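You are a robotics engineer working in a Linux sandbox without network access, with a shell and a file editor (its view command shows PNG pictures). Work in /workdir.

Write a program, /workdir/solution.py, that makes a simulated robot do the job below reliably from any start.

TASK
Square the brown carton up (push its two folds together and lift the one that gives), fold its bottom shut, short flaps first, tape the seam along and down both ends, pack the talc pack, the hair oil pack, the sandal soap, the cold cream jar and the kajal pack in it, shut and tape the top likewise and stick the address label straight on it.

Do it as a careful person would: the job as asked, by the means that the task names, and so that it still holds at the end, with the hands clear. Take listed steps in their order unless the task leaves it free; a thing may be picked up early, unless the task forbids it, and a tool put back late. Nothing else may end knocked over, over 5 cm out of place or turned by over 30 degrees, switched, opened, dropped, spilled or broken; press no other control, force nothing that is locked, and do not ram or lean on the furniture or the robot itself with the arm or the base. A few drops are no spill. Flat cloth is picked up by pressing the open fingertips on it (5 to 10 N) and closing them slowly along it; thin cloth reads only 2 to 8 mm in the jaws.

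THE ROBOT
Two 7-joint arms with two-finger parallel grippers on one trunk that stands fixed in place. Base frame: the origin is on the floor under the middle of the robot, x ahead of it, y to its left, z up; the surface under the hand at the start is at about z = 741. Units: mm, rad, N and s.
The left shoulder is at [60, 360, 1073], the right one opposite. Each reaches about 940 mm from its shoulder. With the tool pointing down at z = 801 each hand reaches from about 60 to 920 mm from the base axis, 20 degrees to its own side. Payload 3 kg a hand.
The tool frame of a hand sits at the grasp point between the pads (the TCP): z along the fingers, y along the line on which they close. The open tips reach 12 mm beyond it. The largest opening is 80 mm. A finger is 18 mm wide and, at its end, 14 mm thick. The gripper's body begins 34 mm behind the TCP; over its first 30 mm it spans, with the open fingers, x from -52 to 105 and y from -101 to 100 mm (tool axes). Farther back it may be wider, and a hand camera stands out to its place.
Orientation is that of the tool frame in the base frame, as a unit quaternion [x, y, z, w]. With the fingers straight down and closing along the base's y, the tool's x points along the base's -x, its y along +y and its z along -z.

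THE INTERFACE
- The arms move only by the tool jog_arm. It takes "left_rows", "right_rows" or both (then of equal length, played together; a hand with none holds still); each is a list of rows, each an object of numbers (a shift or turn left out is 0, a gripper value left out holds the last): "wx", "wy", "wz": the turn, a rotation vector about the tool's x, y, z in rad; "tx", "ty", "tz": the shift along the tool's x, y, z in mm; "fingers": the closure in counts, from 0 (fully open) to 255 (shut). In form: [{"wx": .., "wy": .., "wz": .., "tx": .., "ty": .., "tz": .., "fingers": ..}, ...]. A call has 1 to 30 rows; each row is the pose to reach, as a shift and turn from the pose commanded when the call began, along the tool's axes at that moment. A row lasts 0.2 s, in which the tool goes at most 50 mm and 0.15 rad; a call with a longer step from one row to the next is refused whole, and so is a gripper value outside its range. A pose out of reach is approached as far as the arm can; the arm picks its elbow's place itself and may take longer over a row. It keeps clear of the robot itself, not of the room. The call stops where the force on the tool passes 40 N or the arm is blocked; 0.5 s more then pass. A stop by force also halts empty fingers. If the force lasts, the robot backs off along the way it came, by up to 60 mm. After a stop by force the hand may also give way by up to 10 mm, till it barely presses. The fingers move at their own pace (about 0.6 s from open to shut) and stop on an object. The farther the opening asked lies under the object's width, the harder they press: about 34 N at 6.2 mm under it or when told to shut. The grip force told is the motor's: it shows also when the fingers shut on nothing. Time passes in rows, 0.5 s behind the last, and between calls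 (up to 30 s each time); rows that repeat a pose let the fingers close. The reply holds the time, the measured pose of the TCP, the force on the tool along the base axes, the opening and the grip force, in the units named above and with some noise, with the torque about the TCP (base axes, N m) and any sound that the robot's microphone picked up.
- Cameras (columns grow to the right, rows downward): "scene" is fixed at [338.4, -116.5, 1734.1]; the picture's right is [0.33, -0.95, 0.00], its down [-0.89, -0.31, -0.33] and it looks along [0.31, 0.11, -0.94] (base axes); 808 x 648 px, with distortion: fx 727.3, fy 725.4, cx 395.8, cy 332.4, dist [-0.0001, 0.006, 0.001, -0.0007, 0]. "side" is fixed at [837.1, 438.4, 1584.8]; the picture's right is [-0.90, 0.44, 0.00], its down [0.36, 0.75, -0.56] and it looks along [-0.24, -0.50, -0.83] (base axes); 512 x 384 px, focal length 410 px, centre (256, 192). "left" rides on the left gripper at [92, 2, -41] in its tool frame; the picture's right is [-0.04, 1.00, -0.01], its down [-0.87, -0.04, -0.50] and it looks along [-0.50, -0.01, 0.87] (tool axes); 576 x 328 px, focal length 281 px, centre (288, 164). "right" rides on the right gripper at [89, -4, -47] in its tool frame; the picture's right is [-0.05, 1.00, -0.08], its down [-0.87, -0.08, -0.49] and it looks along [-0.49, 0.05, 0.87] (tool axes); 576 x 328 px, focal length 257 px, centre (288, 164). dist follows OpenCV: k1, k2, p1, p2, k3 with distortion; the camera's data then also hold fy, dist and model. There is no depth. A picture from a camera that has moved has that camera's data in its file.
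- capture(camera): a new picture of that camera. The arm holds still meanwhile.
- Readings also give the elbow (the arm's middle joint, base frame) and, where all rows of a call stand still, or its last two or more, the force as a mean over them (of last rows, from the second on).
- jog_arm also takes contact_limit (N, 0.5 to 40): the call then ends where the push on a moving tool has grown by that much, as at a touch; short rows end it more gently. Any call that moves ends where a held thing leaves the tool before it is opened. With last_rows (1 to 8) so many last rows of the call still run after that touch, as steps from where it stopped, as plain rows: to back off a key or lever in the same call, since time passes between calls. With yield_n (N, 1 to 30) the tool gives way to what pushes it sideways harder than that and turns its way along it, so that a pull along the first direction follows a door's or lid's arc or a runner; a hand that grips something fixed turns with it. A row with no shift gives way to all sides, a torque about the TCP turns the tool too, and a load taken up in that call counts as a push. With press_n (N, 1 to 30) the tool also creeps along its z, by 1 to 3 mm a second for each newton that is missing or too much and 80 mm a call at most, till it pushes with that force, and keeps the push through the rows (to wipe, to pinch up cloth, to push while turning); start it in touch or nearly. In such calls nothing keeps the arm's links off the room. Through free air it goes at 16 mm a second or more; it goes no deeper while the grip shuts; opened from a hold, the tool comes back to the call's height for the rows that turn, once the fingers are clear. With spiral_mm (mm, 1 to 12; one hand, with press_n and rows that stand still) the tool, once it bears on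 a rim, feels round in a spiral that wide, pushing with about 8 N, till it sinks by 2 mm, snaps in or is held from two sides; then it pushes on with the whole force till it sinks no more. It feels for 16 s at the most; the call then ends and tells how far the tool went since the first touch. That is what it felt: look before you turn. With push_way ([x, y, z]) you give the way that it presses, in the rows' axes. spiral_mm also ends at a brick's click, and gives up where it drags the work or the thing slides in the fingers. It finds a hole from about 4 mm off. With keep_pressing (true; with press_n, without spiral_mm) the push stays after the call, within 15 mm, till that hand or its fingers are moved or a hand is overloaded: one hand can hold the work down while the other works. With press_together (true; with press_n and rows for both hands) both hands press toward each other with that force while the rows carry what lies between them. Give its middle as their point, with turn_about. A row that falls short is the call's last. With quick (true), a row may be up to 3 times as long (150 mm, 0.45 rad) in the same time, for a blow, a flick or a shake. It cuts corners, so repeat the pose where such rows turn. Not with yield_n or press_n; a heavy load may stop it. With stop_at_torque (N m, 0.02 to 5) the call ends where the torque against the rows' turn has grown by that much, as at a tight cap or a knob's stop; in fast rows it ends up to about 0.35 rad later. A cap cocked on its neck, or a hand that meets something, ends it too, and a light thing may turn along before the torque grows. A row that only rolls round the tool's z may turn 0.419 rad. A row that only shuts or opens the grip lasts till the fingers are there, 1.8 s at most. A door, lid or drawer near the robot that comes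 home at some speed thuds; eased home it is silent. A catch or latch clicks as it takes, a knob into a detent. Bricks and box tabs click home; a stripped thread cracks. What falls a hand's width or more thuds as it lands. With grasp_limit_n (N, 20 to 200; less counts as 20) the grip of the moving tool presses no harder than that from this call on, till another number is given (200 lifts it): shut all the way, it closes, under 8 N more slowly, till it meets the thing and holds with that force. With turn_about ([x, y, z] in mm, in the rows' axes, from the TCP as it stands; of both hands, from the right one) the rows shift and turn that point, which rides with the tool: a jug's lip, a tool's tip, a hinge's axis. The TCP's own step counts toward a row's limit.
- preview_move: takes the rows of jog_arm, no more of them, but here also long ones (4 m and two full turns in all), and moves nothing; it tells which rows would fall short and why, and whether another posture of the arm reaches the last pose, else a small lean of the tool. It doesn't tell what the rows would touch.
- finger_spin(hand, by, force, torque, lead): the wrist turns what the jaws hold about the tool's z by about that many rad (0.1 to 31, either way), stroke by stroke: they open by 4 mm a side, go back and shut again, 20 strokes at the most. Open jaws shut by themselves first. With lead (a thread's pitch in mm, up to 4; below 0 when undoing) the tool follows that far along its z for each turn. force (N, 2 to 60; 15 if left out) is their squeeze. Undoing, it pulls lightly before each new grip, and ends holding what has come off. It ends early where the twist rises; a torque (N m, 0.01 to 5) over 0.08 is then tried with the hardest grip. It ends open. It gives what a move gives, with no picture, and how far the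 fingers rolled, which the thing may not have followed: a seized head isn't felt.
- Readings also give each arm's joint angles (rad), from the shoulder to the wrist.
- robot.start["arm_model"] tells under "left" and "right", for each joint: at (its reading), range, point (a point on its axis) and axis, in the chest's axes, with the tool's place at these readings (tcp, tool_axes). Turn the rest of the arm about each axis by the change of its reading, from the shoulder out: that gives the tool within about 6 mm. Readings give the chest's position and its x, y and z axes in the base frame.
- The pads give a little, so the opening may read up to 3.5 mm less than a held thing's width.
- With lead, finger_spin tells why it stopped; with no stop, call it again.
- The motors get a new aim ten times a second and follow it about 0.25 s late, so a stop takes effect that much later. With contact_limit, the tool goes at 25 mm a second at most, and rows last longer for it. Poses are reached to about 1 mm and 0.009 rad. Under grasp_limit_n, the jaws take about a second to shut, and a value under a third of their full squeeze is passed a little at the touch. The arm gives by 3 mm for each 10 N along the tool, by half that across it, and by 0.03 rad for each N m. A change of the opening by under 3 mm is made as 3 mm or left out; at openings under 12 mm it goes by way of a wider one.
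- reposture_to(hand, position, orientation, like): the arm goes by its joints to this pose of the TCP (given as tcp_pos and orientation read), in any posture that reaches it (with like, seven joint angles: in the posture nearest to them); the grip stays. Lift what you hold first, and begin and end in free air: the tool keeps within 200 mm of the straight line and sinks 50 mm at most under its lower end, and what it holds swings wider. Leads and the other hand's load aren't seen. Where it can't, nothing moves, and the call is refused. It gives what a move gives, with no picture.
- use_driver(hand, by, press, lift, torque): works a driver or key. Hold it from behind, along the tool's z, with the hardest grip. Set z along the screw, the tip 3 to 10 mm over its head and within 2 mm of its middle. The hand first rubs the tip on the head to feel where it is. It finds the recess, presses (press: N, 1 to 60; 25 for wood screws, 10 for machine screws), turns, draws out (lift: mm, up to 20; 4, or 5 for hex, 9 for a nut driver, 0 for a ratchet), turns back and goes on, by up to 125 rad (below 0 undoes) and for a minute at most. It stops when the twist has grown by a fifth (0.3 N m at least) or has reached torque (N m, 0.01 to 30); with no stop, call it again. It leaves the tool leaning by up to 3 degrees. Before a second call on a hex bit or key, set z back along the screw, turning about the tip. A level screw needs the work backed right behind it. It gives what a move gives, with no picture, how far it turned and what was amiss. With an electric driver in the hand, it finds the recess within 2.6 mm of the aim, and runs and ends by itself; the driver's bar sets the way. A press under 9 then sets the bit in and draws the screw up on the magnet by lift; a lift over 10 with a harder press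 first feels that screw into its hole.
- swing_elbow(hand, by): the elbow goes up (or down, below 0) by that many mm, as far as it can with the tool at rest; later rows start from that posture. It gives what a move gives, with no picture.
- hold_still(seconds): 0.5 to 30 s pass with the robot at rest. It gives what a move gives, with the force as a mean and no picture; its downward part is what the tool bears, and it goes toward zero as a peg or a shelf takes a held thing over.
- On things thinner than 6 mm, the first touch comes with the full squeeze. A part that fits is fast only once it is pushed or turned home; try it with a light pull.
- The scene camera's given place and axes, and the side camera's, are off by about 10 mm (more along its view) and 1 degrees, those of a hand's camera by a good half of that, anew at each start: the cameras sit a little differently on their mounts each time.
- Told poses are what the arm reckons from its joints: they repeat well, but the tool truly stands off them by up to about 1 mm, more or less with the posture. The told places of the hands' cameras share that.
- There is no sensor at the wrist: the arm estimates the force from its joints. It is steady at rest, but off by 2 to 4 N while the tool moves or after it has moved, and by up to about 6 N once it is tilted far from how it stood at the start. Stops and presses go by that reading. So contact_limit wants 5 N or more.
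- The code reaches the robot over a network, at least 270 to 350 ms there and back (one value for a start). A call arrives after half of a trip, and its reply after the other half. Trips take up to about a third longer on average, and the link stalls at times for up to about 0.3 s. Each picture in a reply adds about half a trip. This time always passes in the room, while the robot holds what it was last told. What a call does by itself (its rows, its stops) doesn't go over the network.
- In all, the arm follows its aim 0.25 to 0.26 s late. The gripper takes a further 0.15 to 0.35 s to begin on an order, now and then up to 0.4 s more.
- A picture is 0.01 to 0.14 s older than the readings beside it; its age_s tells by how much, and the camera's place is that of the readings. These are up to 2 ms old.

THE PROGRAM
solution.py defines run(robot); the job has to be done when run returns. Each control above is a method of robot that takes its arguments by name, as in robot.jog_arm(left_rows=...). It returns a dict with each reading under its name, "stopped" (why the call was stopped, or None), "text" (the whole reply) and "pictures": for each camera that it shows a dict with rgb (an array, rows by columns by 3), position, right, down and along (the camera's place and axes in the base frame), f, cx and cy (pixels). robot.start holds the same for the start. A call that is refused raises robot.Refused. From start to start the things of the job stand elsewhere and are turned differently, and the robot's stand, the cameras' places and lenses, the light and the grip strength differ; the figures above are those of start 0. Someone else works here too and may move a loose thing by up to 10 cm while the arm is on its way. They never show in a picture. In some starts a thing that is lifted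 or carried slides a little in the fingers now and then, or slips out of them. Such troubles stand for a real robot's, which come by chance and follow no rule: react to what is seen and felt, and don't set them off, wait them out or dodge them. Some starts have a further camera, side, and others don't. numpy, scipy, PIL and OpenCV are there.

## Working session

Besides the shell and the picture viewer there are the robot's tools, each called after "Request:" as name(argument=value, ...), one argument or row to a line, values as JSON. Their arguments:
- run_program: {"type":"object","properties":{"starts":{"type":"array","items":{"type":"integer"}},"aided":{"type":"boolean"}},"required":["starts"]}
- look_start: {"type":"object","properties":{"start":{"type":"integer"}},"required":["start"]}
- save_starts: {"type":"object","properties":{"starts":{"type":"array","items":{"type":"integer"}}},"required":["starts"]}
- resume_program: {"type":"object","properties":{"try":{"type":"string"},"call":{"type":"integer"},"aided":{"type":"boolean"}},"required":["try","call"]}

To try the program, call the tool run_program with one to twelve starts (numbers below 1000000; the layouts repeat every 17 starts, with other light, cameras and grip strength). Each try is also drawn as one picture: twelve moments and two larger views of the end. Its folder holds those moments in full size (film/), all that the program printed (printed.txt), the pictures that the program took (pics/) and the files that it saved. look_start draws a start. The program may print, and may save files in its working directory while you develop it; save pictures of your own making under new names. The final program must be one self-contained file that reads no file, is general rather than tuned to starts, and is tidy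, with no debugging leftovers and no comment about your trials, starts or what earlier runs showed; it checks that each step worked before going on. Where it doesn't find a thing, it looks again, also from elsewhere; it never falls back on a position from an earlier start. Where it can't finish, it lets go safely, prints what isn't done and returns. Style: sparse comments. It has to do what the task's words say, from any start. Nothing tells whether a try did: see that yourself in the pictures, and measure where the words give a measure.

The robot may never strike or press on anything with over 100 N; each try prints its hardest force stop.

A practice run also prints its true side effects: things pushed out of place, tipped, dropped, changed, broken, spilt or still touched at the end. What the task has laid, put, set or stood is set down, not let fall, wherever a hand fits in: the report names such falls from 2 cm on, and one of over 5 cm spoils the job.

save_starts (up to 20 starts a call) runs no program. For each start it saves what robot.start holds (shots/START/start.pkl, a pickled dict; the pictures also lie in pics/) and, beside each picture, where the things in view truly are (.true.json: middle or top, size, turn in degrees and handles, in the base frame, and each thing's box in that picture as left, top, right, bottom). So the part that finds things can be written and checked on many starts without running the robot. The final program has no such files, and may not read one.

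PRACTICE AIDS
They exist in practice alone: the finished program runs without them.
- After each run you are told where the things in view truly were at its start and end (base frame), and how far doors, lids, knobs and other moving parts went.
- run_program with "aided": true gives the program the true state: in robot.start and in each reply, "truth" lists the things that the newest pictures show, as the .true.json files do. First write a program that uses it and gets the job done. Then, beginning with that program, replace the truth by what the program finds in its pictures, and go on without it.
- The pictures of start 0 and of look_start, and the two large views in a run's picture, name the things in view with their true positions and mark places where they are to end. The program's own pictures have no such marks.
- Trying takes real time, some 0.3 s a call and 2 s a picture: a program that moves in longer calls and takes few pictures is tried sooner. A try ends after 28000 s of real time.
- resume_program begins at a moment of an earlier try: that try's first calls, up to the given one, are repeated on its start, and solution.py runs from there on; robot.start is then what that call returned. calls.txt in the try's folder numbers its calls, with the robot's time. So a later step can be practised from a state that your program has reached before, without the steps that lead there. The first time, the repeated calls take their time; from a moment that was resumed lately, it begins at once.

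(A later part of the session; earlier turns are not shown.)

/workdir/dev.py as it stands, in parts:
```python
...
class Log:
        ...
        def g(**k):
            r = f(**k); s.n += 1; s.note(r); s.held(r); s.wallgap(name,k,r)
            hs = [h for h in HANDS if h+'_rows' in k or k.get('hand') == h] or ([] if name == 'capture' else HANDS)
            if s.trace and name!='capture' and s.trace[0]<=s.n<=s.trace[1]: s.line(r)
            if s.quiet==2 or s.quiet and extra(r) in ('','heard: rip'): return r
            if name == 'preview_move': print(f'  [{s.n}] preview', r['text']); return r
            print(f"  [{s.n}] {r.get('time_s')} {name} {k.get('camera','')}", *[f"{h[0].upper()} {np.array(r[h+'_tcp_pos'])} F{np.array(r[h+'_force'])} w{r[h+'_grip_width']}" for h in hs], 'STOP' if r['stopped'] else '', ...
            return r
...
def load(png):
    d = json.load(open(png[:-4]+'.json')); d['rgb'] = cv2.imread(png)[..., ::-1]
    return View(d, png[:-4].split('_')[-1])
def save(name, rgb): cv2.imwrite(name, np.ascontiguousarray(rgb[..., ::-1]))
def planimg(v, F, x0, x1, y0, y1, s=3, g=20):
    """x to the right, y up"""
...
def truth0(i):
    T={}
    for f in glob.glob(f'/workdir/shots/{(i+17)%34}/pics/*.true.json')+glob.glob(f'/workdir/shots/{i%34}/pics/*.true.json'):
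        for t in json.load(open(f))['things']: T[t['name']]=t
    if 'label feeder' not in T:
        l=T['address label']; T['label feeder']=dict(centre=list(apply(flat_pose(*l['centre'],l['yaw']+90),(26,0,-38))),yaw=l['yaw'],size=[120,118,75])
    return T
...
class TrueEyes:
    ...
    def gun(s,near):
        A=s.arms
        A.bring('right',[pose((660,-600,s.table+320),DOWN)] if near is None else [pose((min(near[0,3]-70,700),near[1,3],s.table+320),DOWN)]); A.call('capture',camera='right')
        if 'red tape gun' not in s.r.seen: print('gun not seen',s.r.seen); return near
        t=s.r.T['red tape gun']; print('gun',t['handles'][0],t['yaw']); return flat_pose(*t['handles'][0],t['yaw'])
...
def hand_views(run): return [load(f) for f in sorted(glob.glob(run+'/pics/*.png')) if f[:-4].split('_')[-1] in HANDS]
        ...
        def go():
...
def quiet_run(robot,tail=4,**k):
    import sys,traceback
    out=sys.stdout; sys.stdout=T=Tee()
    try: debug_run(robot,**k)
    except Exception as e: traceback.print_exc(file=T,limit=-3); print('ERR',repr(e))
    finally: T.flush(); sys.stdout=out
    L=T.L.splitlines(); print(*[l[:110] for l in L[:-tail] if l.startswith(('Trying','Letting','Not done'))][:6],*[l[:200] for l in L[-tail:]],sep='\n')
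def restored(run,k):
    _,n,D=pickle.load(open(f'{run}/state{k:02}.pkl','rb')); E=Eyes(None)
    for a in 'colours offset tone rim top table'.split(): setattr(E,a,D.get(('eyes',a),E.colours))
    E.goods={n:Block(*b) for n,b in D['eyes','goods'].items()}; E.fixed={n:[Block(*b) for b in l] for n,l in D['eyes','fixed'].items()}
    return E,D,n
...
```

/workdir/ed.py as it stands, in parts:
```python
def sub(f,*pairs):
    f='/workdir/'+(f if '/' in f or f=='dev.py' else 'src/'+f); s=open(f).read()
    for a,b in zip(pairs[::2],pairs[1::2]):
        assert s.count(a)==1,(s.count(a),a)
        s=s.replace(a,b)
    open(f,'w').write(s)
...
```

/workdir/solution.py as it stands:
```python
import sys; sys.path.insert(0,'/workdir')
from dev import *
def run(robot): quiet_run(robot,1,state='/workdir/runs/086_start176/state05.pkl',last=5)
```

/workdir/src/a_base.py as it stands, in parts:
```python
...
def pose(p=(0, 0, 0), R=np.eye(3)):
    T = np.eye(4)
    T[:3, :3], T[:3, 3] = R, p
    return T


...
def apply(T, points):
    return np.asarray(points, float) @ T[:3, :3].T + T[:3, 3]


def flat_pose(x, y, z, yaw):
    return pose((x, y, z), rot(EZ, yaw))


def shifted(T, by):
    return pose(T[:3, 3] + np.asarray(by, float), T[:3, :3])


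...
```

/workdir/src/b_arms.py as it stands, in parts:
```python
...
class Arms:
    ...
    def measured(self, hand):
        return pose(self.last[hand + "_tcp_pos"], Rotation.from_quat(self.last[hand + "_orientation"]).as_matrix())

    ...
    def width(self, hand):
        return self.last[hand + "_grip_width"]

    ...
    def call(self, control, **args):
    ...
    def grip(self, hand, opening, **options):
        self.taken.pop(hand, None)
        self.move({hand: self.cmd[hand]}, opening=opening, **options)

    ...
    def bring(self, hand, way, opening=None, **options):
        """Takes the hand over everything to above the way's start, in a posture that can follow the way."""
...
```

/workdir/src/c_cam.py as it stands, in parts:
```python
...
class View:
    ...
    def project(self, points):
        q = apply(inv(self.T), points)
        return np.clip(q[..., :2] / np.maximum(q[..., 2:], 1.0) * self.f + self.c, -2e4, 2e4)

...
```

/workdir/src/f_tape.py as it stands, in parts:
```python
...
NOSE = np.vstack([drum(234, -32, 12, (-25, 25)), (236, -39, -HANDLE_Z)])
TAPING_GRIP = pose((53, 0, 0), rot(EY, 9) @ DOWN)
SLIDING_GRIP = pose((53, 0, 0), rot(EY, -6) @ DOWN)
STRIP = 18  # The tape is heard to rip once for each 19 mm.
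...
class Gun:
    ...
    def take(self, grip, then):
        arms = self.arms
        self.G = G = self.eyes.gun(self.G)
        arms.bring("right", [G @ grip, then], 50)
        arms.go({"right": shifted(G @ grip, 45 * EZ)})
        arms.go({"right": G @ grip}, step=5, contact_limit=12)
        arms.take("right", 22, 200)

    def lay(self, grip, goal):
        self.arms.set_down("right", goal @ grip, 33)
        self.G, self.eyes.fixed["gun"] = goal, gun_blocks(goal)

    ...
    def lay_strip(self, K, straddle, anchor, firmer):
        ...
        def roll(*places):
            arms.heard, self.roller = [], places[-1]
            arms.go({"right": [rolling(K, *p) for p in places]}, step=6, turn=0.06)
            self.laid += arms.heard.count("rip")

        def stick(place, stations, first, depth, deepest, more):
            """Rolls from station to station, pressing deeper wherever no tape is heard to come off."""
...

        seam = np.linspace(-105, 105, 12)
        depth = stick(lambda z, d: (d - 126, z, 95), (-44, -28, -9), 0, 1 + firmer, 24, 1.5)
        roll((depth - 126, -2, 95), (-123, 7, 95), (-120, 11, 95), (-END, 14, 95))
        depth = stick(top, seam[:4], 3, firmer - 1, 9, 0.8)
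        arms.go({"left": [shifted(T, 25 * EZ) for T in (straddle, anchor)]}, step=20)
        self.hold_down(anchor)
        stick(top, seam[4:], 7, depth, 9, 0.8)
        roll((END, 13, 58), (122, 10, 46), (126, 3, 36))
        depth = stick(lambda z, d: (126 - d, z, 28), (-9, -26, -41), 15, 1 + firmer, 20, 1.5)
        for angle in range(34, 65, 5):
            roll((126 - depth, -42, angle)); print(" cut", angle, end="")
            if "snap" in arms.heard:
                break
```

```bash
cd /workdir && cat dev.py && cat lg.sh res.sh ed.py && ls runs | tail -30
```

```text
import glob, time, pickle, os, json
for _f in sorted(glob.glob('/workdir/src/*.py')):
    exec(compile(open(_f).read(), _f, 'exec'))
np.set_printoptions(precision=1, suppress=True, linewidth=200)
STD = ('stops so far','taken','time_s','left_','right_','chest','left joints','right joints')
def extra(r):
    return ' | '.join(l for l in r['text'].split('\n') if not l.startswith(STD)).replace('the force on the tool changed by as much as was asked; the commanded pose now lies on the row\'s line, as far along as the tool got','touch')
class Log:
    """Prints a line for each call."""
    def __init__(s, robot, quiet=False):
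        s.r = robot; s.start = robot.start;
        if 'arm_model' not in s.start: s.start = {**s.start, 'arm_model': pickle.load(open('/workdir/shots/0/start.pkl','rb'))['arm_model']}
        if 'left_tcp_pos' not in s.start: s.start = {**s.start, **robot.hold_still(seconds=0.5)}
        s.Refused = robot.Refused; s.n = 0; s.T = {}; s.quiet = quiet; s.trace=None; s.frame=np.eye(4)
        s.note(robot.start)
    def note(s, r):
        s.seen = [t['name'] for t in r.get('truth') or []]
        for t in r.get('truth') or []: s.T[t['name']] = t
    def __getattr__(s, name):
        f = getattr(s.r, name)
        def g(**k):
            r = f(**k); s.n += 1; s.note(r); s.held(r); s.wallgap(name,k,r)
            hs = [h for h in HANDS if h+'_rows' in k or k.get('hand') == h] or ([] if name == 'capture' else HANDS)
            if s.trace and name!='capture' and s.trace[0]<=s.n<=s.trace[1]: s.line(r)
            if s.quiet==2 or s.quiet and extra(r) in ('','heard: rip'): return r
            if name == 'preview_move': print(f'  [{s.n}] preview', r['text']); return r
            print(f"  [{s.n}] {r.get('time_s')} {name} {k.get('camera','')}", *[f"{h[0].upper()} {np.array(r[h+'_tcp_pos'])} F{np.array(r[h+'_force'])} w{r[h+'_grip_width']}" for h in hs], 'STOP' if r['stopped'] else '', extra(r), flush=True)
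            return r
        return g
    def held(s, r):
        A=s.__dict__.get('A'); H=s.__dict__.setdefault('H',{})
        for h in HANDS:
            if A is None or h+'_tcp_pos' not in r: continue
            T=inv(pose(r[h+'_tcp_pos'],Rotation.from_quat(r[h+'_orientation']).as_matrix()))
            c={n:apply(T,[s.T[n]['centre']]+list(s.T[n].get('handles') or [])).ravel() for n in s.seen if n in GOODS or 'gun' in n}
            if h not in A.taken or not c: H[h]=c; continue
            n=min(c,key=lambda n:np.linalg.norm(c[n][-3:]))
            if n in H[h] and np.abs(c[n]-H[h][n]).max()>2.2: print(f'   [{s.n}] slid {n}',c[n]-H[h][n],r[h+'_grip_force']); H[h]=c
    def wallgap(s, name, k, r):
        A=s.__dict__.get('A'); E=s.__dict__.get('E')
        if A is None or E.rim is None or not ('right_rows' in k or k.get('hand')=='right'): return
        q0,q1=A.joints('right'),np.array(r['right_joint angles']); y=0
        for u in np.linspace(0,1,9) if name=='reposture_to' else [1]:
            T,P,_=A.chain['right'].forward(q0+u*(q1-q0)); y=min(y,apply(T,HAND)[:,1].min(),P[:,1].min()-70)
        if y<E.rim[:,0,1].min()-55: print(f'   [{s.n}] near wall {name} {y-E.rim[:,0,1].min():.0f}')
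    def line(s, r):
        B,a,fl=true_box(s); Fi=inv(s.frame); f=lambda v:' '.join(f'{x:.1f}' for x in v)
        o=[f'[{s.n}]']+[f"{h[0].upper()} {f(apply(Fi,r[h+'_tcp_pos']))} F {f(Fi[:3,:3]@r[h+'_force'])} |" for h in HANDS]+[f'a={a:.0f}']
        if B is not None: B=Fi@B; o+=[f(B[:3,3]),f'yaw{heading(B[:3,0]):.0f} xz{deg(np.arcsin(B[2,0])):.0f} zz{deg(np.arcsin(np.clip(B[2,2],-1,1))):.0f}']
        if s.__dict__.get('q'): o+=[' '.join(f'{x:.1f}' for x in r[s.q+'_joint angles'])]
        print(*o,' '.join(f'{k}{v}' for k,v in sorted(fl.items()) if abs(v)>1 and not (k[1]=='b' and v>87)),'STOP' if r['stopped'] else '',*re.findall(r"heard: (.*)", r["text"]),flush=True)
    def wall(s):
        for n in s.seen:
            if n.endswith('wall'): return 180-s.T[n]['now'] if 'back' in n else s.T[n]['now']
    def carton(s, *more):
        o = []
        for n in s.seen:
            t = s.T[n]
            if 'now' in t: o.append(f"{''.join(w[0] for w in n.split()[2:])}={t['now']:.0f}")
            elif n in ('brown carton',) or 'tape' in n or n in more: o.append(f"[{n} {t.get('centre', t.get('top'))} yaw {t.get('yaw')} tilt {t.get('tilt')} {t.get('handles','')}]")
        print('   truth:', *o)
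def load(png):
    d = json.load(open(png[:-4]+'.json')); d['rgb'] = cv2.imread(png)[..., ::-1]
    return View(d, png[:-4].split('_')[-1])
def save(name, rgb): cv2.imwrite(name, np.ascontiguousarray(rgb[..., ::-1]))
def planimg(v, F, x0, x1, y0, y1, s=3, g=20):
    """x to the right, y up"""
    im = cv2.remap(v.rgb, v.project(apply(F,np.stack(np.meshgrid(np.arange(x0, x1, 1/s), np.arange(y1, y0, -1/s),0),-1)[:,:,0])).astype(np.float32),None,cv2.INTER_CUBIC)
    for x in range(int(np.ceil(x0/g))*g, int(x1), g):
        cv2.putText(im, str(x), (int((x-x0)*s)-8, 10), 0, 0.33, (255,255,0), 1)
        for y in range(int(np.ceil(y0/g))*g, int(y1), g):
            cv2.circle(im, (int((x-x0)*s), int((y1-y)*s)), 1, (0,255,255), -1)
    for y in range(int(np.ceil(y0/g))*g, int(y1), g): cv2.putText(im, str(y), (0, int((y1-y)*s)+4), 0, 0.33, (255,255,0), 1)
    return im
def mount(robot, A, h):
    return inv(pose(robot.start[h+'_tcp_pos'], Rotation.from_quat(robot.start[h+'_orientation']).as_matrix())) @ View(robot.start['pictures'][h]).T
def campose(Tc, at, d, up, dist):
    z = unit(d); dn = -unit(np.array(up)-z*(z@np.array(up)))
    return pose(np.array(at) - z*dist, np.column_stack([np.cross(dn,z),dn,z])) @ inv(Tc)

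class Fake:
    Refused=ValueError
    def __init__(s,i): s.start=pickle.load(open(f'/workdir/shots/{i}/start.pkl','rb'))
def truth0(i):
    T={}
    for f in glob.glob(f'/workdir/shots/{(i+17)%34}/pics/*.true.json')+glob.glob(f'/workdir/shots/{i%34}/pics/*.true.json'):
        for t in json.load(open(f))['things']: T[t['name']]=t
    if 'label feeder' not in T:
        l=T['address label']; T['label feeder']=dict(centre=list(apply(flat_pose(*l['centre'],l['yaw']+90),(26,0,-38))),yaw=l['yaw'],size=[120,118,75])
    return T
def postures(C, poses, n=60, seed=0):
    rng=np.random.default_rng(seed); out=[]
    for _ in range(n):
        q=rng.uniform(C.low*.7,C.high*.7); q[0]*=.6; q[2]*=.7
        q,m=C.solve(poses[0],q,60)
        if m>1: continue
        for k in range(8): q,m=C.solve(poses[0],q)
        qe,room=C.follow(q,poses)
        out.append((room,q,qe,C.forward(q)[1][3],C.forward(qe)[1][3]))
    return sorted(out,key=lambda o:-o[0])
def repo(A,h,poses):
    o=[o for o in postures(A.chain[h],poses,40) if min(o[3][2],o[4][2])>1090]
    q0=A.joints(h)
    o.sort(key=lambda o:-min(o[0],.4)+.03*np.abs(o[1]-q0).sum())
    T=poses[0]
    r=A.call('reposture_to',hand=h,position=T[:3,3].tolist(),orientation=Rotation.from_matrix(T[:3,:3]).as_quat().tolist(),like=o[0][1].tolist())
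    A.cmd[h]=T
    print('   posture',round(o[0][0],2),o[0][1],'got',A.joints(h))
def repo(A,h,poses,zmin=1090,n=40):
    C=A.chain[h]
    o=[o for o in postures(C,poses,n) if min(o[3][2],o[4][2])>zmin]
    q0=A.joints(h)
    o.sort(key=lambda o:-min(o[0],.4)+.03*np.abs(o[1]-q0).sum())
    goto_q(A,h,o[0][1],poses[0])
    print('   posture',round(o[0][0],2),o[0][1],'got',A.joints(h))
def goto_q(A,h,q1,T1,depth=0):
    C=A.chain[h]
    try:
        A.call('reposture_to',hand=h,position=T1[:3,3].tolist(),orientation=Rotation.from_matrix(T1[:3,:3]).as_quat().tolist(),like=q1.tolist())
        A.cmd[h]=T1
    except A.robot.Refused as e:
        print('   refused',depth,e)
        if depth>2: raise
        qm=(A.joints(h)+q1)/2
        Tm=C.forward(qm)[0]; print('   mid was at',Tm[:3,3])
        Tm[:3,3]=(A.cmd[h][:3,3]+T1[:3,3])/2+(0,0,40)
        qm,miss=C.solve(Tm,qm,40)
        goto_q(A,h,qm,C.forward(qm)[0],depth+1); goto_q(A,h,q1,T1,depth+1)
def true_box(robot):
    """Frame at the middle of the tube: x to the left wall, y front to back, z bottom to top; wall angle; flap angles."""
    T={n:robot.T[n] for n in robot.seen}; a=robot.wall()
    if a is None: a=getattr(robot,'_a',90) if '_a' in robot.__dict__ else 90
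    robot.__dict__['_a']=a
    d=np.array([-np.cos(rad(a)),np.sin(rad(a)),0]); n=np.array([d[1],-d[0],0])
    C={'front':-75*d-2*EY,'back':75*d+2*EY,'left':110*EX+2*n,'right':-110*EX-2*n}
    N={'front':-EY,'back':EY,'left':n,'right':-n}
    P,Q,fl=[],[],{}
    for w,c in C.items():
        t=T.get('brown carton' if w=='front' else f'brown carton {w} wall')
        if t: P.append(c);Q.append(t['centre'])
        for e,s in (('top',1),('bottom',-1)):
            t=T.get(f'brown carton {w} {e} flap')
            if t:
                p=c+s*EZ*(48 if w in('front','back') else 44); P+=[p,p+38*(s*EZ*np.cos(rad(t['now']))-N[w]*np.sin(rad(t['now'])))]; Q+=[t['pivot'],t['centre']]; fl[w[0]+e[0]]=round(t['now'])
    if len(P)<3: return None,a,fl
    P,Q=np.array(P),np.array(Q); R=Rotation.align_vectors(Q-Q.mean(0),P-P.mean(0))[0].as_matrix()
    return pose(Q.mean(0)-R@P.mean(0),R),a,fl
def say(robot,A,*w):
    B,a,fl=true_box(robot)
    print(*w,'L',A.force('left'),'R',A.force('right'),f'a={a:.0f}',*(() if B is None else (B[:3,3].round().astype(int),f'yaw{heading(B[:3,0]):.0f} xz{deg(np.arcsin(B[2,0])):.0f} zz{deg(np.arcsin(B[2,2])):.0f}')),' '.join(f'{k}{v}' for k,v in sorted(fl.items()) if v),flush=True)

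class TrueEyes:
    """Stands in for the vision while the moves are worked out."""
    def __init__(s, arms): s.arms=arms; s.r=arms.robot; s.table=s.r.T['brown carton']['foot_top_z'][0] if 'brown carton' in s.r.T else None
    def stock(s,i):
        T=truth0(i); s.goods={n:s.block(T[n]) for n in GOODS}
        s.fixed={'feeder':[s.block(T['label feeder']),Block(s.block(T['address label']).T,(80,118,77))]}
    def block(s,t): return Block(flat_pose(*t['centre'][:2],s.table,t['yaw']),t['size'])
    def on_table(s,P): return P[:,0].min()>570 and P[:,1].max()<300 and P[:,0].max()<900
    def good(s,name,hand):
        s.arms.call('capture',camera=hand); b=s.block(s.r.T[name]); was=s.goods[name]
        y=heading(was.T[:,0]); b.T=flat_pose(*b.T[:3,3],y if name==JAR else y+wrap(heading(b.T[:,0])-y,180))
        print('   good',name,hand,b.T[:2,3],round(heading(b.T[:,0])),s.r.n); s.goods[name]=b; return b
    def flat(s):
        A=s.arms
        if A.cmd['right'][2,3]<900: A.go({'right':shifted(A.cmd['right'],(0,0,230))})
        A.call('capture',camera='right')
        if 'brown carton' not in s.r.seen: A.call('capture',camera='side')
        t=s.r.T['brown carton']; F=flat_pose(*t['centre'][:2],s.table,t['yaw']+90)@pose((0,-75,0)); print('flat',F[:2,3],round(heading(F[:,0]))); return F
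    def gun(s,near):
        A=s.arms
        A.bring('right',[pose((660,-600,s.table+320),DOWN)] if near is None else [pose((min(near[0,3]-70,700),near[1,3],s.table+320),DOWN)]); A.call('capture',camera='right')
        if 'red tape gun' not in s.r.seen: print('gun not seen',s.r.seen); return near
        t=s.r.T['red tape gun']; print('gun',t['handles'][0],t['yaw']); return flat_pose(*t['handles'][0],t['yaw'])
    def box(s,near,*w):
        s.arms.call('capture',camera='scene'); B,a,fl=true_box(s.r)
        K=flat_pose(*B[:2,3],s.table,heading(near[:,0])+wrap(heading(B[:,0])-heading(near[:,1]),180)); o=inv(near)@K
        print(*w,f'[{s.r.n}] a={a:.0f} yaw {heading(K[:,0]):.0f} off',o[:2,3],round(heading(o[:,0]),1),*[f'{k}{v}' for k,v in sorted(fl.items()) if abs(v)>1 and not (k[1]=='b' and v>87)]); return K

def rooms(make, hands=HANDS, Ws=((635,-280,748),(680,-280,730)), w=8):
    A=Arms(Fake(0)); o=[]
    for h in hands:
        for W in Ws:
            way=make(flat_pose(*W,w)); way=[x[h] if isinstance(x,dict) else x for x in way]
            q,r=A.chain[h].posture([A.above(h,way[0])]+way,A.joints(h)); o.append(f'{h[0]}{r:.2f}(q7 {q[6]:.1f})')
    return ' '.join(o)

def hand_views(run): return [load(f) for f in sorted(glob.glob(run+'/pics/*.png')) if f[:-4].split('_')[-1] in HANDS]
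def overlay(v, fit, numbers, z=3, like=None, half=None, base=None):
    parts=fit.parts(numbers); w,n=fit.rim(v,parts); px=v.project(w@np.vstack(parts))
    im=v.rgb if like is None else np.dstack([np.nan_to_num(like*255,nan=c) for c in (0,0,120)]).astype(np.uint8)
    im=cv2.resize(im,None,fx=z,fy=z,interpolation=cv2.INTER_CUBIC) if base is None else base
    for p in px: cv2.circle(im,tuple(np.int32(((p+.5)*z-.5)*16)),12 if z>1 else 6,(0,255,255),-1,shift=4)
    if half:
        c=np.int32(np.clip(v.project(np.vstack(parts)).mean(0),half,np.array([576,328])-half)*z); im=im[c[1]-half*z:c[1]+half*z,c[0]-half*z:c[0]+half*z]
    return im
def unfinger(run,V,opening=80):
    for v in V:
        M=pose((90,0,-44),DOWN.T@load(f'{run}/pics/000_{v.hand}.png').T[:3,:3])
        v.clear=v.cover([apply(v.T@inv(M),finger(s,opening)) for s in (1,-1)],14)==0
    return V
def prepared(run):
    V=unfinger(run,hand_views(run)[2:13]); E=Eyes(None)
    E.adjust(V); return E,V
def sees(v,p): return np.isfinite(sample(v.log,v.project(np.array([[p]],float)))).all()

def debug_run(robot, state=None, first=None, last=99, prep=None, retry=True):
    """state: pickle saved after a step of an earlier try (resume at that call)."""
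    robot=Log(robot,1); J=Job(robot); robot.E=E=J.eyes; robot.A=A=J.arms; acc=E.accept
    def err(a,b,p=360): o=inv(b)@a; return f'e({o[0,3]:.1f} {o[1,3]:.1f} {wrap(heading(o[:,0]),p):.1f})'
    def accept(w,fits,least):
        n,q=max(fits,key=lambda f:f[1]); T=flat_pose(*n[:4]); o=''; S={k:robot.T[k] for k in robot.seen}
        try:
            if w=='carton':
                B,a,fl=true_box(robot); o=err(T,flat_pose(*B[:3,3],heading(B[:,0])-90),180)+f' a{a:.0f} '+' '.join(f'{k}{v}' for k,v in sorted(fl.items()) if abs(v)>1 and not (k[1]=='b' and v>87))
            elif w=='flat carton': t=S['brown carton']; o=err(T,flat_pose(*t['centre'],t['yaw']+90)@pose((0,-75,0)))+f" dz{n[2]-t['foot_top_z'][0]:.1f}"
            elif w=='tape gun': t=S['red tape gun']; o=err(T,flat_pose(*t['handles'][0],t['yaw']))
            elif 'label' in w: t=robot.T['address label']; o=err(T,flat_pose(*t['centre'],t['yaw']+90))
            else: t=robot.T[w]; o=err(T,flat_pose(*t['centre'],t['yaw']),180 if w!=JAR else .01)
        except Exception: pass
        print(f'   [{robot.n}] see {w}',*[f'{v:.0f}' for v in n[[0,1,3]]],n[4:].round().astype(int),f'q{100*q:.0f}',o,flush=True)
        return acc(w,fits,least)
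    E.accept=accept
    keys=dict(eyes='colours offset tone rim top goods fixed table',carton='K top flaps',gun='G home',arms='high',self='label bench')
    part=lambda p:J if p=='self' else getattr(J,p); k0=0
    if state:
        k0,robot.n,D=pickle.load(open(state,'rb'))
        for (p,a),v in D.items():
            if a=='goods': E.goods.update({n:Block(*b) for n,b in v.items()})
            elif a=='fixed': E.fixed.update({n:[Block(*b) for b in l] for n,l in v.items()})
            else: setattr(part(p),a,v)
    if prep: prep(J,robot)
    t0=time.time()
    def saved(k,step,what):
        def go():
            print(f'== {k} {what} [{robot.n}] {A.last["time_s"]:.0f}s real {time.time()-t0:.0f}',flush=True)
            try: step()
            except Exception as e:
                import traceback
                print('   !!',*[f'{os.path.basename(f.filename)[2:-3]}:{f.lineno}' for f in traceback.extract_tb(e.__traceback__)[1:]]); raise
            D={(p,a):getattr(part(p),a) for p,l in keys.items() for a in l.split()}
            D['eyes','goods']={n:(b.T,b.size) for n,b in E.goods.items()}; D['eyes','fixed']={n:[(b.T,b.size) for b in l] for n,l in E.fixed.items()}
            pickle.dump((k+1,robot.n,D),open(f'state{k+1:02}.pkl','wb'))
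        return go
    steps=[(w,saved(k,s,w)) for k,(w,s) in enumerate(J.steps())][k0 if first is None else first:last+1]
    if retry: J.steps=lambda:steps; J.run()
    else:
        for w,s in steps: s()
    print('END',A.last['time_s'],round(time.time()-t0))
class Tee:
    def __init__(s): s.f=open('log.txt','w'); s.L=''
    def write(s,t): s.f.write(t); s.L+=t
    def flush(s): s.f.flush()
def quiet_run(robot,tail=4,**k):
    import sys,traceback
    out=sys.stdout; sys.stdout=T=Tee()
    try: debug_run(robot,**k)
    except Exception as e: traceback.print_exc(file=T,limit=-3); print('ERR',repr(e))
    finally: T.flush(); sys.stdout=out
    L=T.L.splitlines(); print(*[l[:110] for l in L[:-tail] if l.startswith(('Trying','Letting','Not done'))][:6],*[l[:200] for l in L[-tail:]],sep='\n')
def restored(run,k):
    _,n,D=pickle.load(open(f'{run}/state{k:02}.pkl','rb')); E=Eyes(None)
    for a in 'colours offset tone rim top table'.split(): setattr(E,a,D.get(('eyes',a),E.colours))
    E.goods={n:Block(*b) for n,b in D['eyes','goods'].items()}; E.fixed={n:[Block(*b) for b in l] for n,l in D['eyes','fixed'].items()}
    return E,D,n
def pics_before(run,E,n,count=2):
    calls=[int(l.split()[0]) for l in open(run+'/calls.txt') if 'capture' in l]; fs=sorted([f for f in glob.glob(run+'/pics/*.png') if '/000_' not in f],key=lambda f:int(f.split('/')[-1].split('_')[0]))
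    fs=[f for f,c in zip(fs,calls[-len(fs):]) if c<=n][-count:]; V=[load(f) for f in fs]
    for v in V: v.T=v.T@E.offset[v.hand]; v.log=v.log-E.tone[v.hand]; v.colours=E.colours[v.hand]
    return V
#!/bin/bash
# lg.sh run from-step to-step [lines]
sed -n "/== $2 /,/== $3 /p" runs/$1/log.txt | grep -v "^    [a-z~^ ]\|^Trace\|^dev\.\|^ERR\|File \"\|: touch$" | sed 's/STOP stopped in row/row/; s/the force on the tool passed its limit at//; s/(the readings are from.*//; s/; the commanded pose.*//; s/red tape gun/gun/; s/  */ /g' | cut -c1-${W:-190} | head -n ${4:-30}
#!/bin/bash
# res.sh run step [last] [tail]: writes the stub that resumes there
printf "import sys; sys.path.insert(0,'/workdir')\nfrom dev import *\ndef run(robot): quiet_run(robot,${4:-1},state='/workdir/runs/$1/state%02d.pkl',last=${3:-99})\n" $2 > solution.py
grep -m1 "== $2 " runs/$1/log.txt
def sub(f,*pairs):
    f='/workdir/'+(f if '/' in f or f=='dev.py' else 'src/'+f); s=open(f).read()
    for a,b in zip(pairs[::2],pairs[1::2]):
        assert s.count(a)==1,(s.count(a),a)
        s=s.replace(a,b)
    open(f,'w').write(s)
def between(f,a,b,new):
    f='/workdir/src/'+f; s=open(f).read(); assert s.count(a)==1,(s.count(a),a)
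    i=s.index(a); j=s.index(b,i) if b else len(s); open(f,'w').write(s[:i]+new+s[j:])
078_start113
079_start113
080_start104
080_start113
080_start13
080_start34
080_start37
080_start39
081_start113
081_start13
081_start39
082_start113
082_start13
082_start39
083_start13
084_start170
084_start171
084_start172
084_start173
084_start174
084_start176
084_start182
084_start184
085_start176
086_start170
086_start171
086_start172
086_start174
086_start176
087_start176
```

```bash
cd /workdir && W=400 ./lg.sh 087_start176 5 6 60; df -h . | tail -1
```

```text
== 5 tape the bottom [169] 394s real 0
 [183] see carton 642 -280 81 [174 1 44 84 46 86] q80 e(-1.0 0.9 -0.1) a90 bb44 fb44 lb86 rb86
 [185] see tape gun 649 -691 5 [0] q91 e(0.3 -0.6 0.4)
 [190] slid gun [-0.8 -0.5 4.3 -0.9 0. 2. ] 21.0
 hold 17 [ 0.2 -0.3 21.8]
 (1 -25) (2 -57) (4 -62) (6 -83) [204] slid gun [-0.2 1.2 -0.7 -0.2 -2.8 0.4] 20.7
 (7 -72) (8 -81) (10 -75) (12 -78) (13 -80) (14 -68) (16 -70) -44:16.0:1 [211] slid gun [ 0.6 2.4 0.4 -0.6 -2.4 -0.4] 21.0
 -28:17.5:2 (18 -73) -9:17.5:3 [214] slid gun [-2. -3.6 -0.4 -1.9 4.4 0.9] 20.7
 -105:0.6:4 -86:0.6:5 -67:0.6:6 -48:0.6:7 hold 17 [-0.5 2. 25.2]
 -29:0.6:8 -10:0.6:9 10:0.6:10 29:0.6:11 48:0.6:12 67:0.6:13 86:0.6:14 105:0.6:15 (1 29) (2 57) (4 54) [238] slid gun [-2.1 -1.1 -0.9 -1. 2.8 -0.2] 21.1
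 (6 62) (7 58) (8 54) (10 54) [242] slid gun [-0.8 -2.3 0.4 -0.6 2.1 0.5] 20.9
 (12 63) (13 65) (14 71) (16 73) [246] slid gun [-1.4 -2.5 0. -0.8 2.6 -0.3] 20.9
 (18 74) (19 73) -9:19.0:15 -26:19.0:15 [261] slid gun [ 0.4 4.7 0.1 -0.3 -6.6 -0. ] 21.2
 [262] 553.5 jog_arm R [ 589.6 -496.2 1153.9] F[ 0.6 1.4 -1.3] w22.1 heard: snap
 [264] slid gun [-1.1 2. 3.1 -0.3 0. -4.4] 21.0
 [265] slid gun [ 0.2 -1.1 0.3 -0.6 -1.4 2.5] 21.0
 [267] slid gun [-0. 0.2 -2.8 -0.9 0.2 2.3] 21.4
 !! job:67 tape:74 tape:127 tape:113
Trying to tape the bottom: the tape doesn't come off the gun.
== 5 tape the bottom [275] 586s real 233
 [279] see carton 643 -278 81 [174 1 79 83 71 83] q77 e(-0.5 0.4 -0.2) a90 
 [281] see tape gun 656 -690 6 [0] q93 e(-0.5 -0.7 0.9)
 [286] slid gun [-0.5 0.7 4. 0.1 -0.3 2.1] 21.4
 hold 17 [ 3.1 1.4 22.4]
 (5 -58) -44:5.0:15 -28:5.0:15 (5 -57) -9:5.0:15 -105:3.0:16 -86:3.0:17 -67:3.0:18 -48:3.0:19 hold 14 [-1. 3.4 22.2]
 -29:3.0:20 -10:3.0:21 10:3.0:22 29:3.0:23 48:3.0:24 67:3.0:25 86:3.0:26 105:3.0:27 (5 43) -9:5.0:27 -26:5.0:27 (5 39) -41:5.0:27 cut 34 cut 39 [322] slid gun [-1.4 -1.4 -0.8 -1.5 2.2 0.8] 20.9
 cut 44 [323] 687.9 jog_arm R [ 429.1 -243.4 1038.1] F[-1. 0.8 -1.6] w22.4 heard: snap
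 cut 49 [327] slid gun [-0.9 1.6 3.8 -0. -2.1 -4.9] 20.7
 [328] slid gun [-0.3 -0.1 -0. -0.5 0.3 3.3] 21.0
 [330] slid gun [-0.6 -0.8 -2.5 -1.4 -0.8 2.4] 21.1
 [338] see carton 642 -279 81 [174 1 97 90 88 88] q72 e(0.3 0.9 -0.4) a90 
The parcel is packed, taped and labelled.
END 722.7 404
/dev/vda        252G  2.7G   79G   4% /
```

```bash
cd /workdir && ls runs/087_start176/pics | head -30; grep -h "slid gun" runs/086_start17[0124]/log.txt | awk '{print $NF}' | uniq | head -0; for r in 086_start170 086_start171 086_start172 086_start174; do echo $r $(grep -h "slid gun" runs/$r/log.txt | awk '{print $NF}' | head -3); done; for r in 086_start170 086_start171; do W=260 ./lg.sh $r 5 6 22 | grep -v "slid\|see"; done; cat exp/gunway.py; ls v | head -50
```

```text
207_right.json
207_right.png
219_left.json
219_left.png
222_right.json
222_right.png
224_right.json
224_right.png
322_left.json
322_left.png
325_right.json
325_right.png
327_right.json
327_right.png
384_left.json
384_left.png
387_right.json
387_right.png
086_start170
086_start171
086_start172
086_start174
== 5 tape the bottom [125] 323s real 279
 hold 17 [-1.5 0.8 23.9]
 -44:5.5:1 -28:7.0:2 -9:8.5:3 -105:1.4:4 -86:1.4:5 -67:1.4:6 -48:1.4:7 hold 14 [-2.9 3.4 20.5]
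 cut 34 cut 39 cut 44 [196] 467.0 jog_arm R [ 434.3 -245.6 1031.9] F[-8.4 1.7 -1.5] w22.8 heard: snap
 cut 49 !! job:67 tape:78
TypeError: slice indices must be integers or None or have an __index__ method
== 5 tape the bottom [293] 682s real 549
 hold 17 [ 0.9 -3.5 23.4]
 -44:5.5:1 -28:7.0:2 -9:7.0:3 -105:3.8:4 -86:3.8:5 -67:3.8:6 -48:3.8:7 hold 17 [-2.1 -3.2 23.5]
 -26:7.0:17 -41:8.5:18 cut 34 cut 39 cut 44 [367] 825.5 jog_arm R [ 432.6 -245.3 1021.4] F[-7.2 0.5 -2.2] w22.7 heard: snap
 cut 49 !! job:67 tape:78
TypeError: slice indices must be integers or None or have an __index__ method
import sys; sys.path.insert(0,'/workdir')
from dev import *
np.set_printoptions(precision=2)
A=Arms(Fake(0)); C=A.chain['right']
for (kx,ky,tz) in ((645,-280,748),(665,-280,730),(645,-200,730),(665,-200,748)):
  for top in (174,100):
    A.high=tz+315; K=flat_pose(kx,ky,tz+top,82); G=flat_pose(650,ky-410,tz+29,5)
    up=rearing(G); aloft = pose((*up[-1][:2, 3], K[2, 3] + 230), rolling(K, 0, 0, 70)[:3, :3])
    way=[A.above('right',up[0])]+up[::4]+[aloft]+[rolling(K, *p) for p in ((-140, 45, 82), (-140, -45, 95), (-END, 12, 95), (END, 12, 65), (126, -42, 28))]
    q=A.joints('right'); print(kx,ky,tz,top)
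    o=[]
    for T in way+[rolling(K,150,70,70),aloft]+up[::-4]:
        q,r=C.follow(q,[T]); o.append(round(float(r),2))
        if 0: print('  ',T[:3,3].round(),q,round(r,2))
    print(o,C.posture(way[-5:],q))
a.png
all.png
b.png
c.png
cache100.pkl
cache103.pkl
cache104.pkl
cache113.pkl
cache13.pkl
cache34.pkl
cache37.pkl
cache39.pkl
f1.png
f12.png
f13.png
f9.png
leaf.png
m.png
sim1.txt
wall_left.png
wall_right.png
```

```bash
cd /workdir && python3 - <<'E'
from dev import *
import glob
run='runs/086_start176'
T=truth0(176%17)['red tape gun']; G=flat_pose(*T['handles'][0],T['yaw'])
ims=[]
for v in hand_views(run)[2:14]:
    p=v.project(apply(G,[(90,10,0)]))[0]
    if 90<p[0]<490 and 50<p[1]<280:
        x,y=int(np.clip(p[0],130,446)),int(np.clip(p[1],100,228))
        ims.append(cv2.resize(v.rgb[y-100:y+100,x-130:x+130],None,fx=2.6,fy=2.6,interpolation=cv2.INTER_CUBIC))
print(len(ims))
while len(ims)%2: ims.append(ims[0]*0)
save('v/a.png',np.vstack([np.hstack(ims[i:i+2]) for i in range(0,min(len(ims),4),2)]))
E
```

```text
Traceback (most recent call last):
  File "<stdin>", line 4, in <module>
KeyError: 'red tape gun'
```

View /workdir/v/a.png

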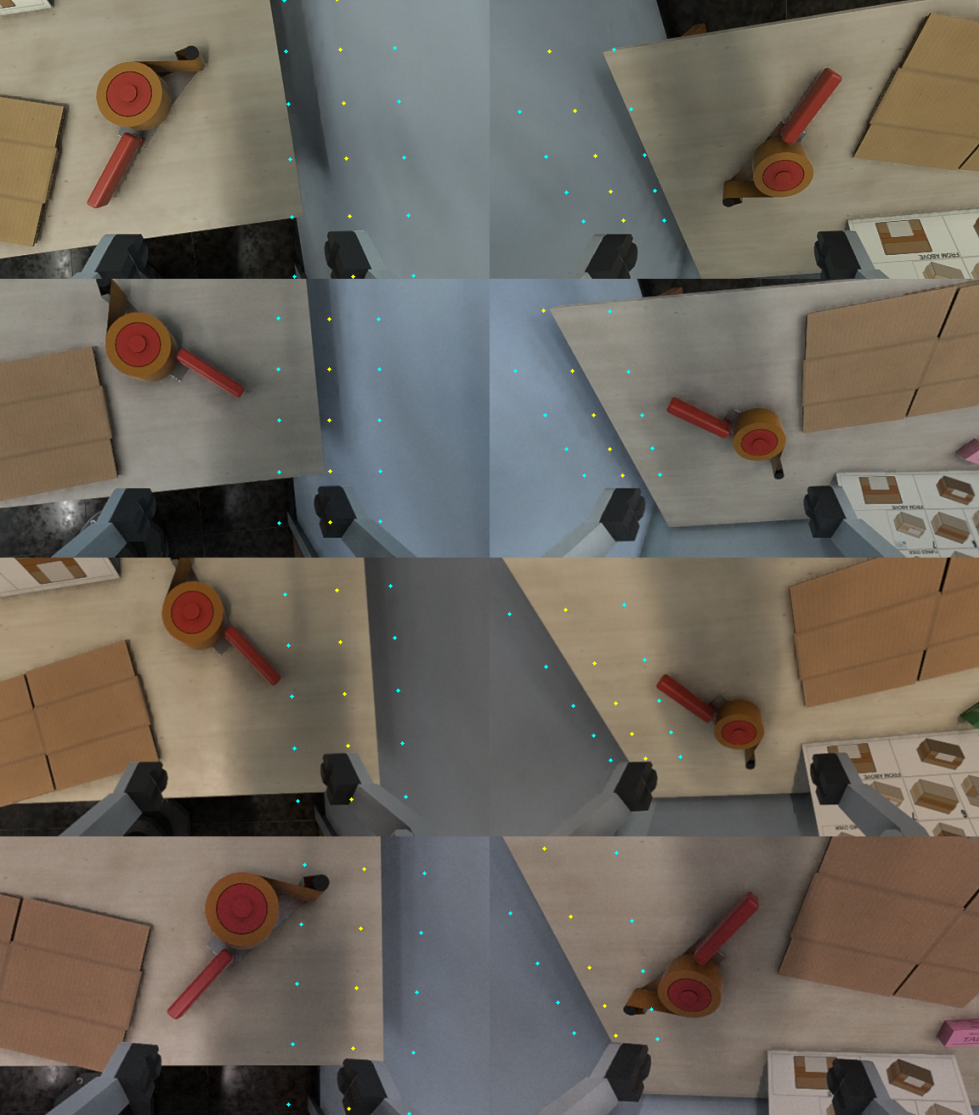

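```bash
cd /workdir && python3 - <<'E'
from dev import *
run='runs/087_start176'
E,D,n=restored('runs/086_start176',5)
v=load(run+'/pics/224_right.png'); v.T=v.T@E.offset['right']
G=flat_pose(649,-691,E.table,5)
print(apply(inv(G),v.T[:3,3]))
ims=[planimg(v,G@pose((0,0,z)),20,260,-60,90,4,20) for z in (41.5,53)]
save('v/a.png',np.vstack(ims))
E
```

```text
[-88.1  29.6 392.4]
```

View /workdir/v/a.png

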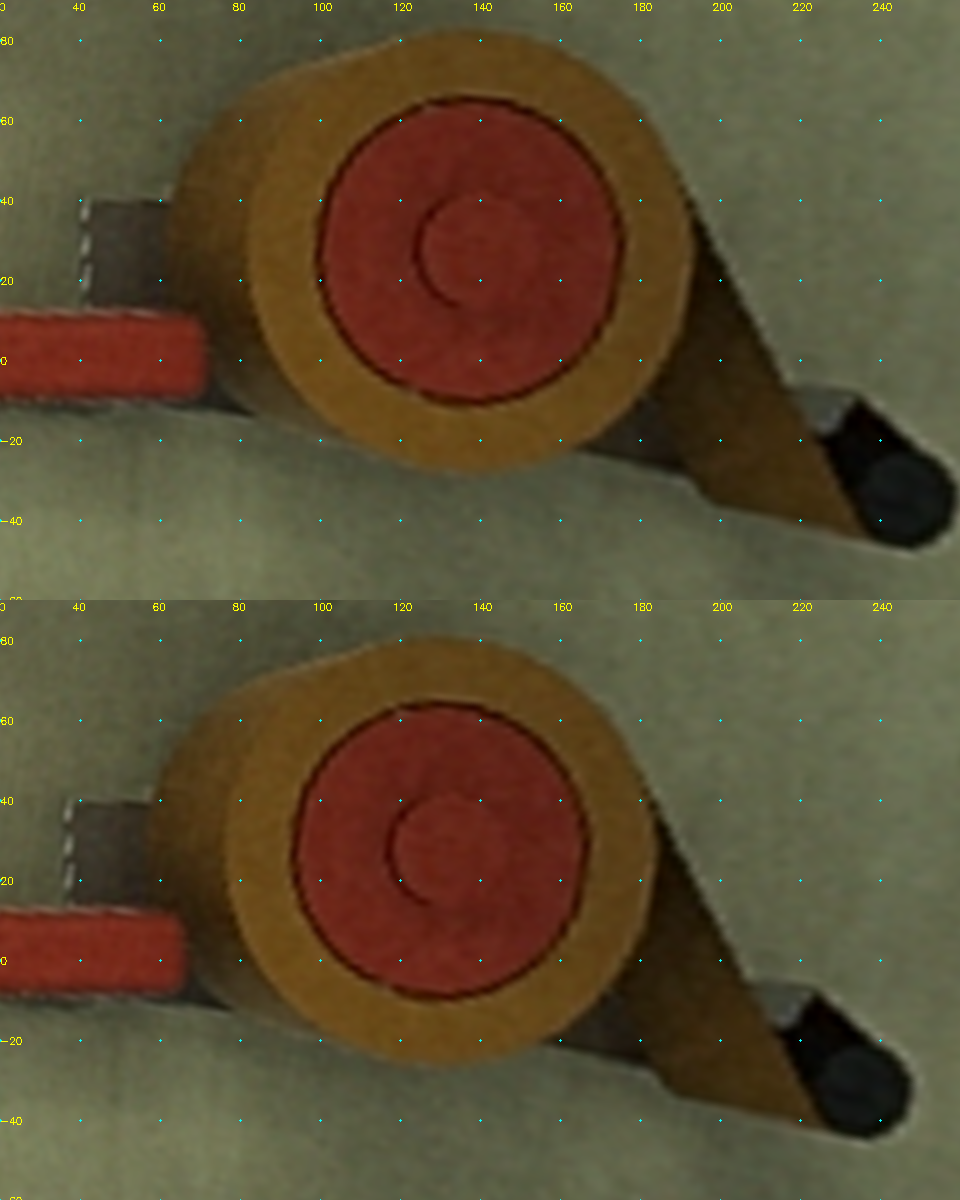

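```bash
cd /workdir && cp src/f_tape.py v/f_tape_087.py && python3 - <<'E'
from ed import *
sub('f_tape.py','TAPING_GRIP = pose((53, 0, 0), rot(EY, 9) @ DOWN)','TAPING_GRIP = pose((68, 0, 0), DOWN)',
'SLIDING_GRIP = pose((53, 0, 0), rot(EY, -6) @ DOWN)','SLIDING_GRIP = TAPING_GRIP',
'''        self.G = G = self.eyes.gun(self.G)
        arms.bring("right", [G @ grip, then], 50)
        arms.go({"right": shifted(G @ grip, 45 * EZ)})
        arms.go({"right": G @ grip}, step=5, contact_limit=12)
''','''        G = self.eyes.gun(self.G)
        self.G, behind = G @ pose((3, 0, 0)), G @ pose((-9, 0, 0)) @ grip
        arms.bring("right", [behind, then], 50)
        arms.go({"right": shifted(behind, 45 * EZ)})
        arms.go({"right": behind}, step=5, contact_limit=12)
        arms.grip("right", 28)
        arms.go({"right": self.G @ grip}, step=2)
''',
'(END, 12, 65), (126, -42, 28))]','(END, 12, 65), (126, -42, 3))]',
'''        roll((END, 13, 58), (122, 10, 46), (126, 3, 36))
        depth = stick(lambda z, d: (126 - d, z, 28), (-9, -26, -41), 15, 1 + firmer, 20, 1.5)
''','''        roll((END, 13, 58), (123, 10, 36), (127, 3, 14))
        depth = stick(lambda z, d: (126 - d, z, 3), (-9, -26, -41), 15, -1 + firmer, 12, 1.0)
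''')
E
cat > solution.py <<'E'
import sys; sys.path.insert(0,'/workdir')
from dev import *
def prep(J,robot):
    A=J.arms; g=J.gun
    def st(w):
        A.call('capture',camera='right'); t=robot.T['red tape gun']; Ti=inv(A.measured('right'))
        print(w,apply(Ti,t['handles'][0]),apply(Ti,t['centre']),A.width('right'),A.last['right_ft_torque'])
    g.take(TAPING_GRIP,g.G@TAPING_GRIP); st('taken')
    A.go({'right':shifted(A.cmd['right'],80*EZ)},step=10); st('up')
    A.call('hold_still',seconds=8); st('later')
    g.lay(TAPING_GRIP,g.G)
def run(robot): quiet_run(robot,1,state='/workdir/runs/086_start176/state05.pkl',last=5,prep=prep)
E
sed -i 's/(126, -42, 28))\]/(126, -42, 3))]/' exp/gunway.py; python3 exp/gunway.py
```

```text
645 -280 748 174
[0.61, 0.57, 0.69, 0.8, 0.79, 0.94, 0.82, 0.59, 0.71, 0.49, 0.2, 0.21, 0.61, 0.78, 0.79, 0.79, 0.63] (array([-0.33,  0.67,  0.17,  1.37,  1.45,  1.58,  0.97]), np.float64(0.19588490894632526))
645 -280 748 100
[0.61, 0.57, 0.69, 0.8, 0.79, 0.9, 0.84, 0.54, 0.76, 0.5, 0.32, 0.29, 0.58, 0.78, 0.79, 0.79, 0.63] (array([-0.33,  0.76,  0.17,  1.39,  1.44,  1.56,  0.87]), np.float64(0.31758700601069645))
665 -280 730 174
[0.6, 0.56, 0.68, 0.77, 0.76, 0.91, 0.71, 0.42, 0.65, 0.55, 0.27, 0.28, 0.64, 0.75, 0.76, 0.77, 0.62] (array([-0.32,  0.76,  0.17,  1.26,  1.44,  1.57,  0.99]), np.float64(0.2717170949674865))
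665 -280 730 100
[0.6, 0.56, 0.68, 0.77, 0.76, 0.87, 0.72, 0.34, 0.62, 0.57, 0.4, 0.37, 0.62, 0.75, 0.76, 0.77, 0.62] (array([-0.51,  0.91,  0.48,  1.28,  1.22,  1.43,  0.91]), np.float64(0.3501532728451514))
645 -200 730 174
[0.61, 0.51, 0.63, 0.83, 0.87, 1.01, 0.86, 0.67, 0.76, 0.45, 0.19, 0.19, 0.52, 0.86, 0.86, 0.78, 0.57] (array([-0.33,  0.66,  0.33,  1.45,  1.43,  1.4 ,  0.92]), np.float64(0.19128156664675577))
645 -200 730 100
[0.61, 0.51, 0.63, 0.83, 0.87, 0.98, 0.86, 0.57, 0.77, 0.47, 0.33, 0.28, 0.5, 0.86, 0.86, 0.78, 0.57] (array([-0.36,  0.78,  0.38,  1.45,  1.39,  1.37,  0.82]), np.float64(0.3273488947556351))
665 -200 748 174
[0.61, 0.52, 0.64, 0.85, 0.9, 1.03, 0.78, 0.53, 0.69, 0.51, 0.22, 0.23, 0.57, 0.89, 0.9, 0.8, 0.58] (array([-0.31,  0.71,  0.34,  1.33,  1.41,  1.4 ,  0.99]), np.float64(0.2167051780671989))
665 -200 748 100
[0.61, 0.52, 0.64, 0.85, 0.9, 1.0, 0.79, 0.48, 0.71, 0.52, 0.34, 0.31, 0.55, 0.89, 0.89, 0.8, 0.58] (array([-0.34,  0.81,  0.38,  1.35,  1.38,  1.37,  0.89]), np.float64(0.3413804363998234))
```

Request:
resume_program(
  try="086_start176",
  call=169,
  aided=true,
)

```text
start 176: the program ran to its end; ended at 812 s after 206 calls; force stops 0; side effects: none; picture: runs/088_start176/film.png
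truly, at the start (base frame, mm): brown carton middle [712.0, -253.0, 750.0], turned -102.0 degrees; talc pack middle [635.0, -51.0, 763.0], turned 162.0 degrees; brown carton inside top [671.0, -244.0, 826.0], turned -102.0 degrees; hair oil pack middle [575.0, 127.0, 766.0], turned 88.0 degrees; sandal soap middle [745.0, 47.0, 761.0], turned -21.0 degrees; cold cream jar middle [652.0, 172.0, 766.0], turned -170.0 degrees; kajal pack middle [853.0, -47.0, 758.0], turned 43.0 degrees; address label middle [857.0, 103.0, 823.0], turned -79.0 degrees; brown carton back bottom flap middle [597.0, -382.0, 759.0], turned to 0.0 degrees (shut 90.0, open 0.0); brown carton front bottom flap middle [628.0, -235.0, 750.0], turned to 0.0 degrees (shut 90.0, open 0.0); brown carton left bottom flap middle [639.0, -202.0, 756.0], turned to 0.0 degrees (shut 90.0, open 0.0); brown carton back wall middle [682.0, -400.0, 759.0], turned to 178.0 degrees (shut 90.0, open 0.0); brown carton left wall middle [719.0, -218.0, 756.0], turned to 2.0 degrees (shut 90.0, open 0.0); brown carton back top flap middle [766.0, -417.0, 759.0], turned to 0.0 degrees (shut 90.0, open 0.0); brown carton front top flap middle [797.0, -270.0, 750.0], turned to 0.0 degrees (shut 90.0, open 0.0); brown carton left top flap middle [800.0, -235.0, 756.0], turned to 0.0 degrees (shut 90.0, open 0.0)
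truly, at the end (base frame, mm): brown carton middle [636.0, -352.0, 872.0], turned -8.0 degrees; talc pack middle [600.0, 261.0, 763.0], turned -155.0 degrees; brown carton inside top [647.0, -276.0, 914.0], turned -8.0 degrees; hair oil pack middle [575.0, 127.0, 766.0], turned 88.0 degrees; sandal soap middle [745.0, 47.0, 761.0], turned -21.0 degrees; cold cream jar middle [652.0, 172.0, 766.0], turned -170.0 degrees; kajal pack middle [639.0, 0.0, 758.0], turned 0.0 degrees; address label middle [857.0, 103.0, 823.0], turned -79.0 degrees; brown carton front bottom flap middle [641.0, -314.0, 920.0], turned to 90.2 degrees (shut 90.0, open 0.0); brown carton right bottom flap middle [720.0, -286.0, 916.0], turned to 90.0 degrees (shut 90.0, open 0.0); brown carton back bottom flap middle [652.0, -237.0, 920.0], turned to 90.3 degrees (shut 90.0, open 0.0); brown carton left bottom flap middle [574.0, -265.0, 916.0], turned to 90.0 degrees (shut 90.0, open 0.0); brown carton back wall middle [657.0, -199.0, 872.0], turned to 90.1 degrees (shut 90.0, open 0.0); brown carton right wall middle [758.0, -291.0, 872.0], turned to 89.9 degrees (shut 90.0, open 0.0); brown carton left wall middle [536.0, -260.0, 872.0], turned to 89.9 degrees (shut 90.0, open 0.0); brown carton front top flap middle [636.0, -351.0, 785.0], turned to 0.3 degrees (shut 90.0, open 0.0)
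truly, parts that move: brown carton back bottom flap turns from 90 (shut) to 0 (open) degrees: 0 at the start, 0 to 90.3 on the way, 90.3 at the end; brown carton front bottom flap turns from 90 (shut) to 0 (open) degrees: 0 at the start, 0 to 90.3 on the way, 90.2 at the end; brown carton left bottom flap turns from 90 (shut) to 0 (open) degrees: 0 at the start, 0 to 90 on the way, 90 at the end; brown carton back wall turns from 90 (shut) to 0 (open) degrees: 178 at the start, 90 to 178 on the way, 90.1 at the end; brown carton left wall turns from 90 (shut) to 0 (open) degrees: 2 at the start, 2 to 90 on the way, 89.9 at the end; brown carton back top flap turns from 90 (shut) to 0 (open) degrees: 0 at the start, 0 to 1.8 on the way, 1.6 at the end; brown carton front top flap turns from 90 (shut) to 0 (open) degrees: 0 at the start, 0 to 0.3 on the way, 0.3 at the end; brown carton left top flap turns from 90 (shut) to 0 (open) degrees: 0 at the start, 0 to 0 on the way, 0 at the end
Trying to tape the bottom: what the right hand held has slipped out.
Trying to tape the bottom: the tape doesn't come off the gun.
END 811.5 366
```

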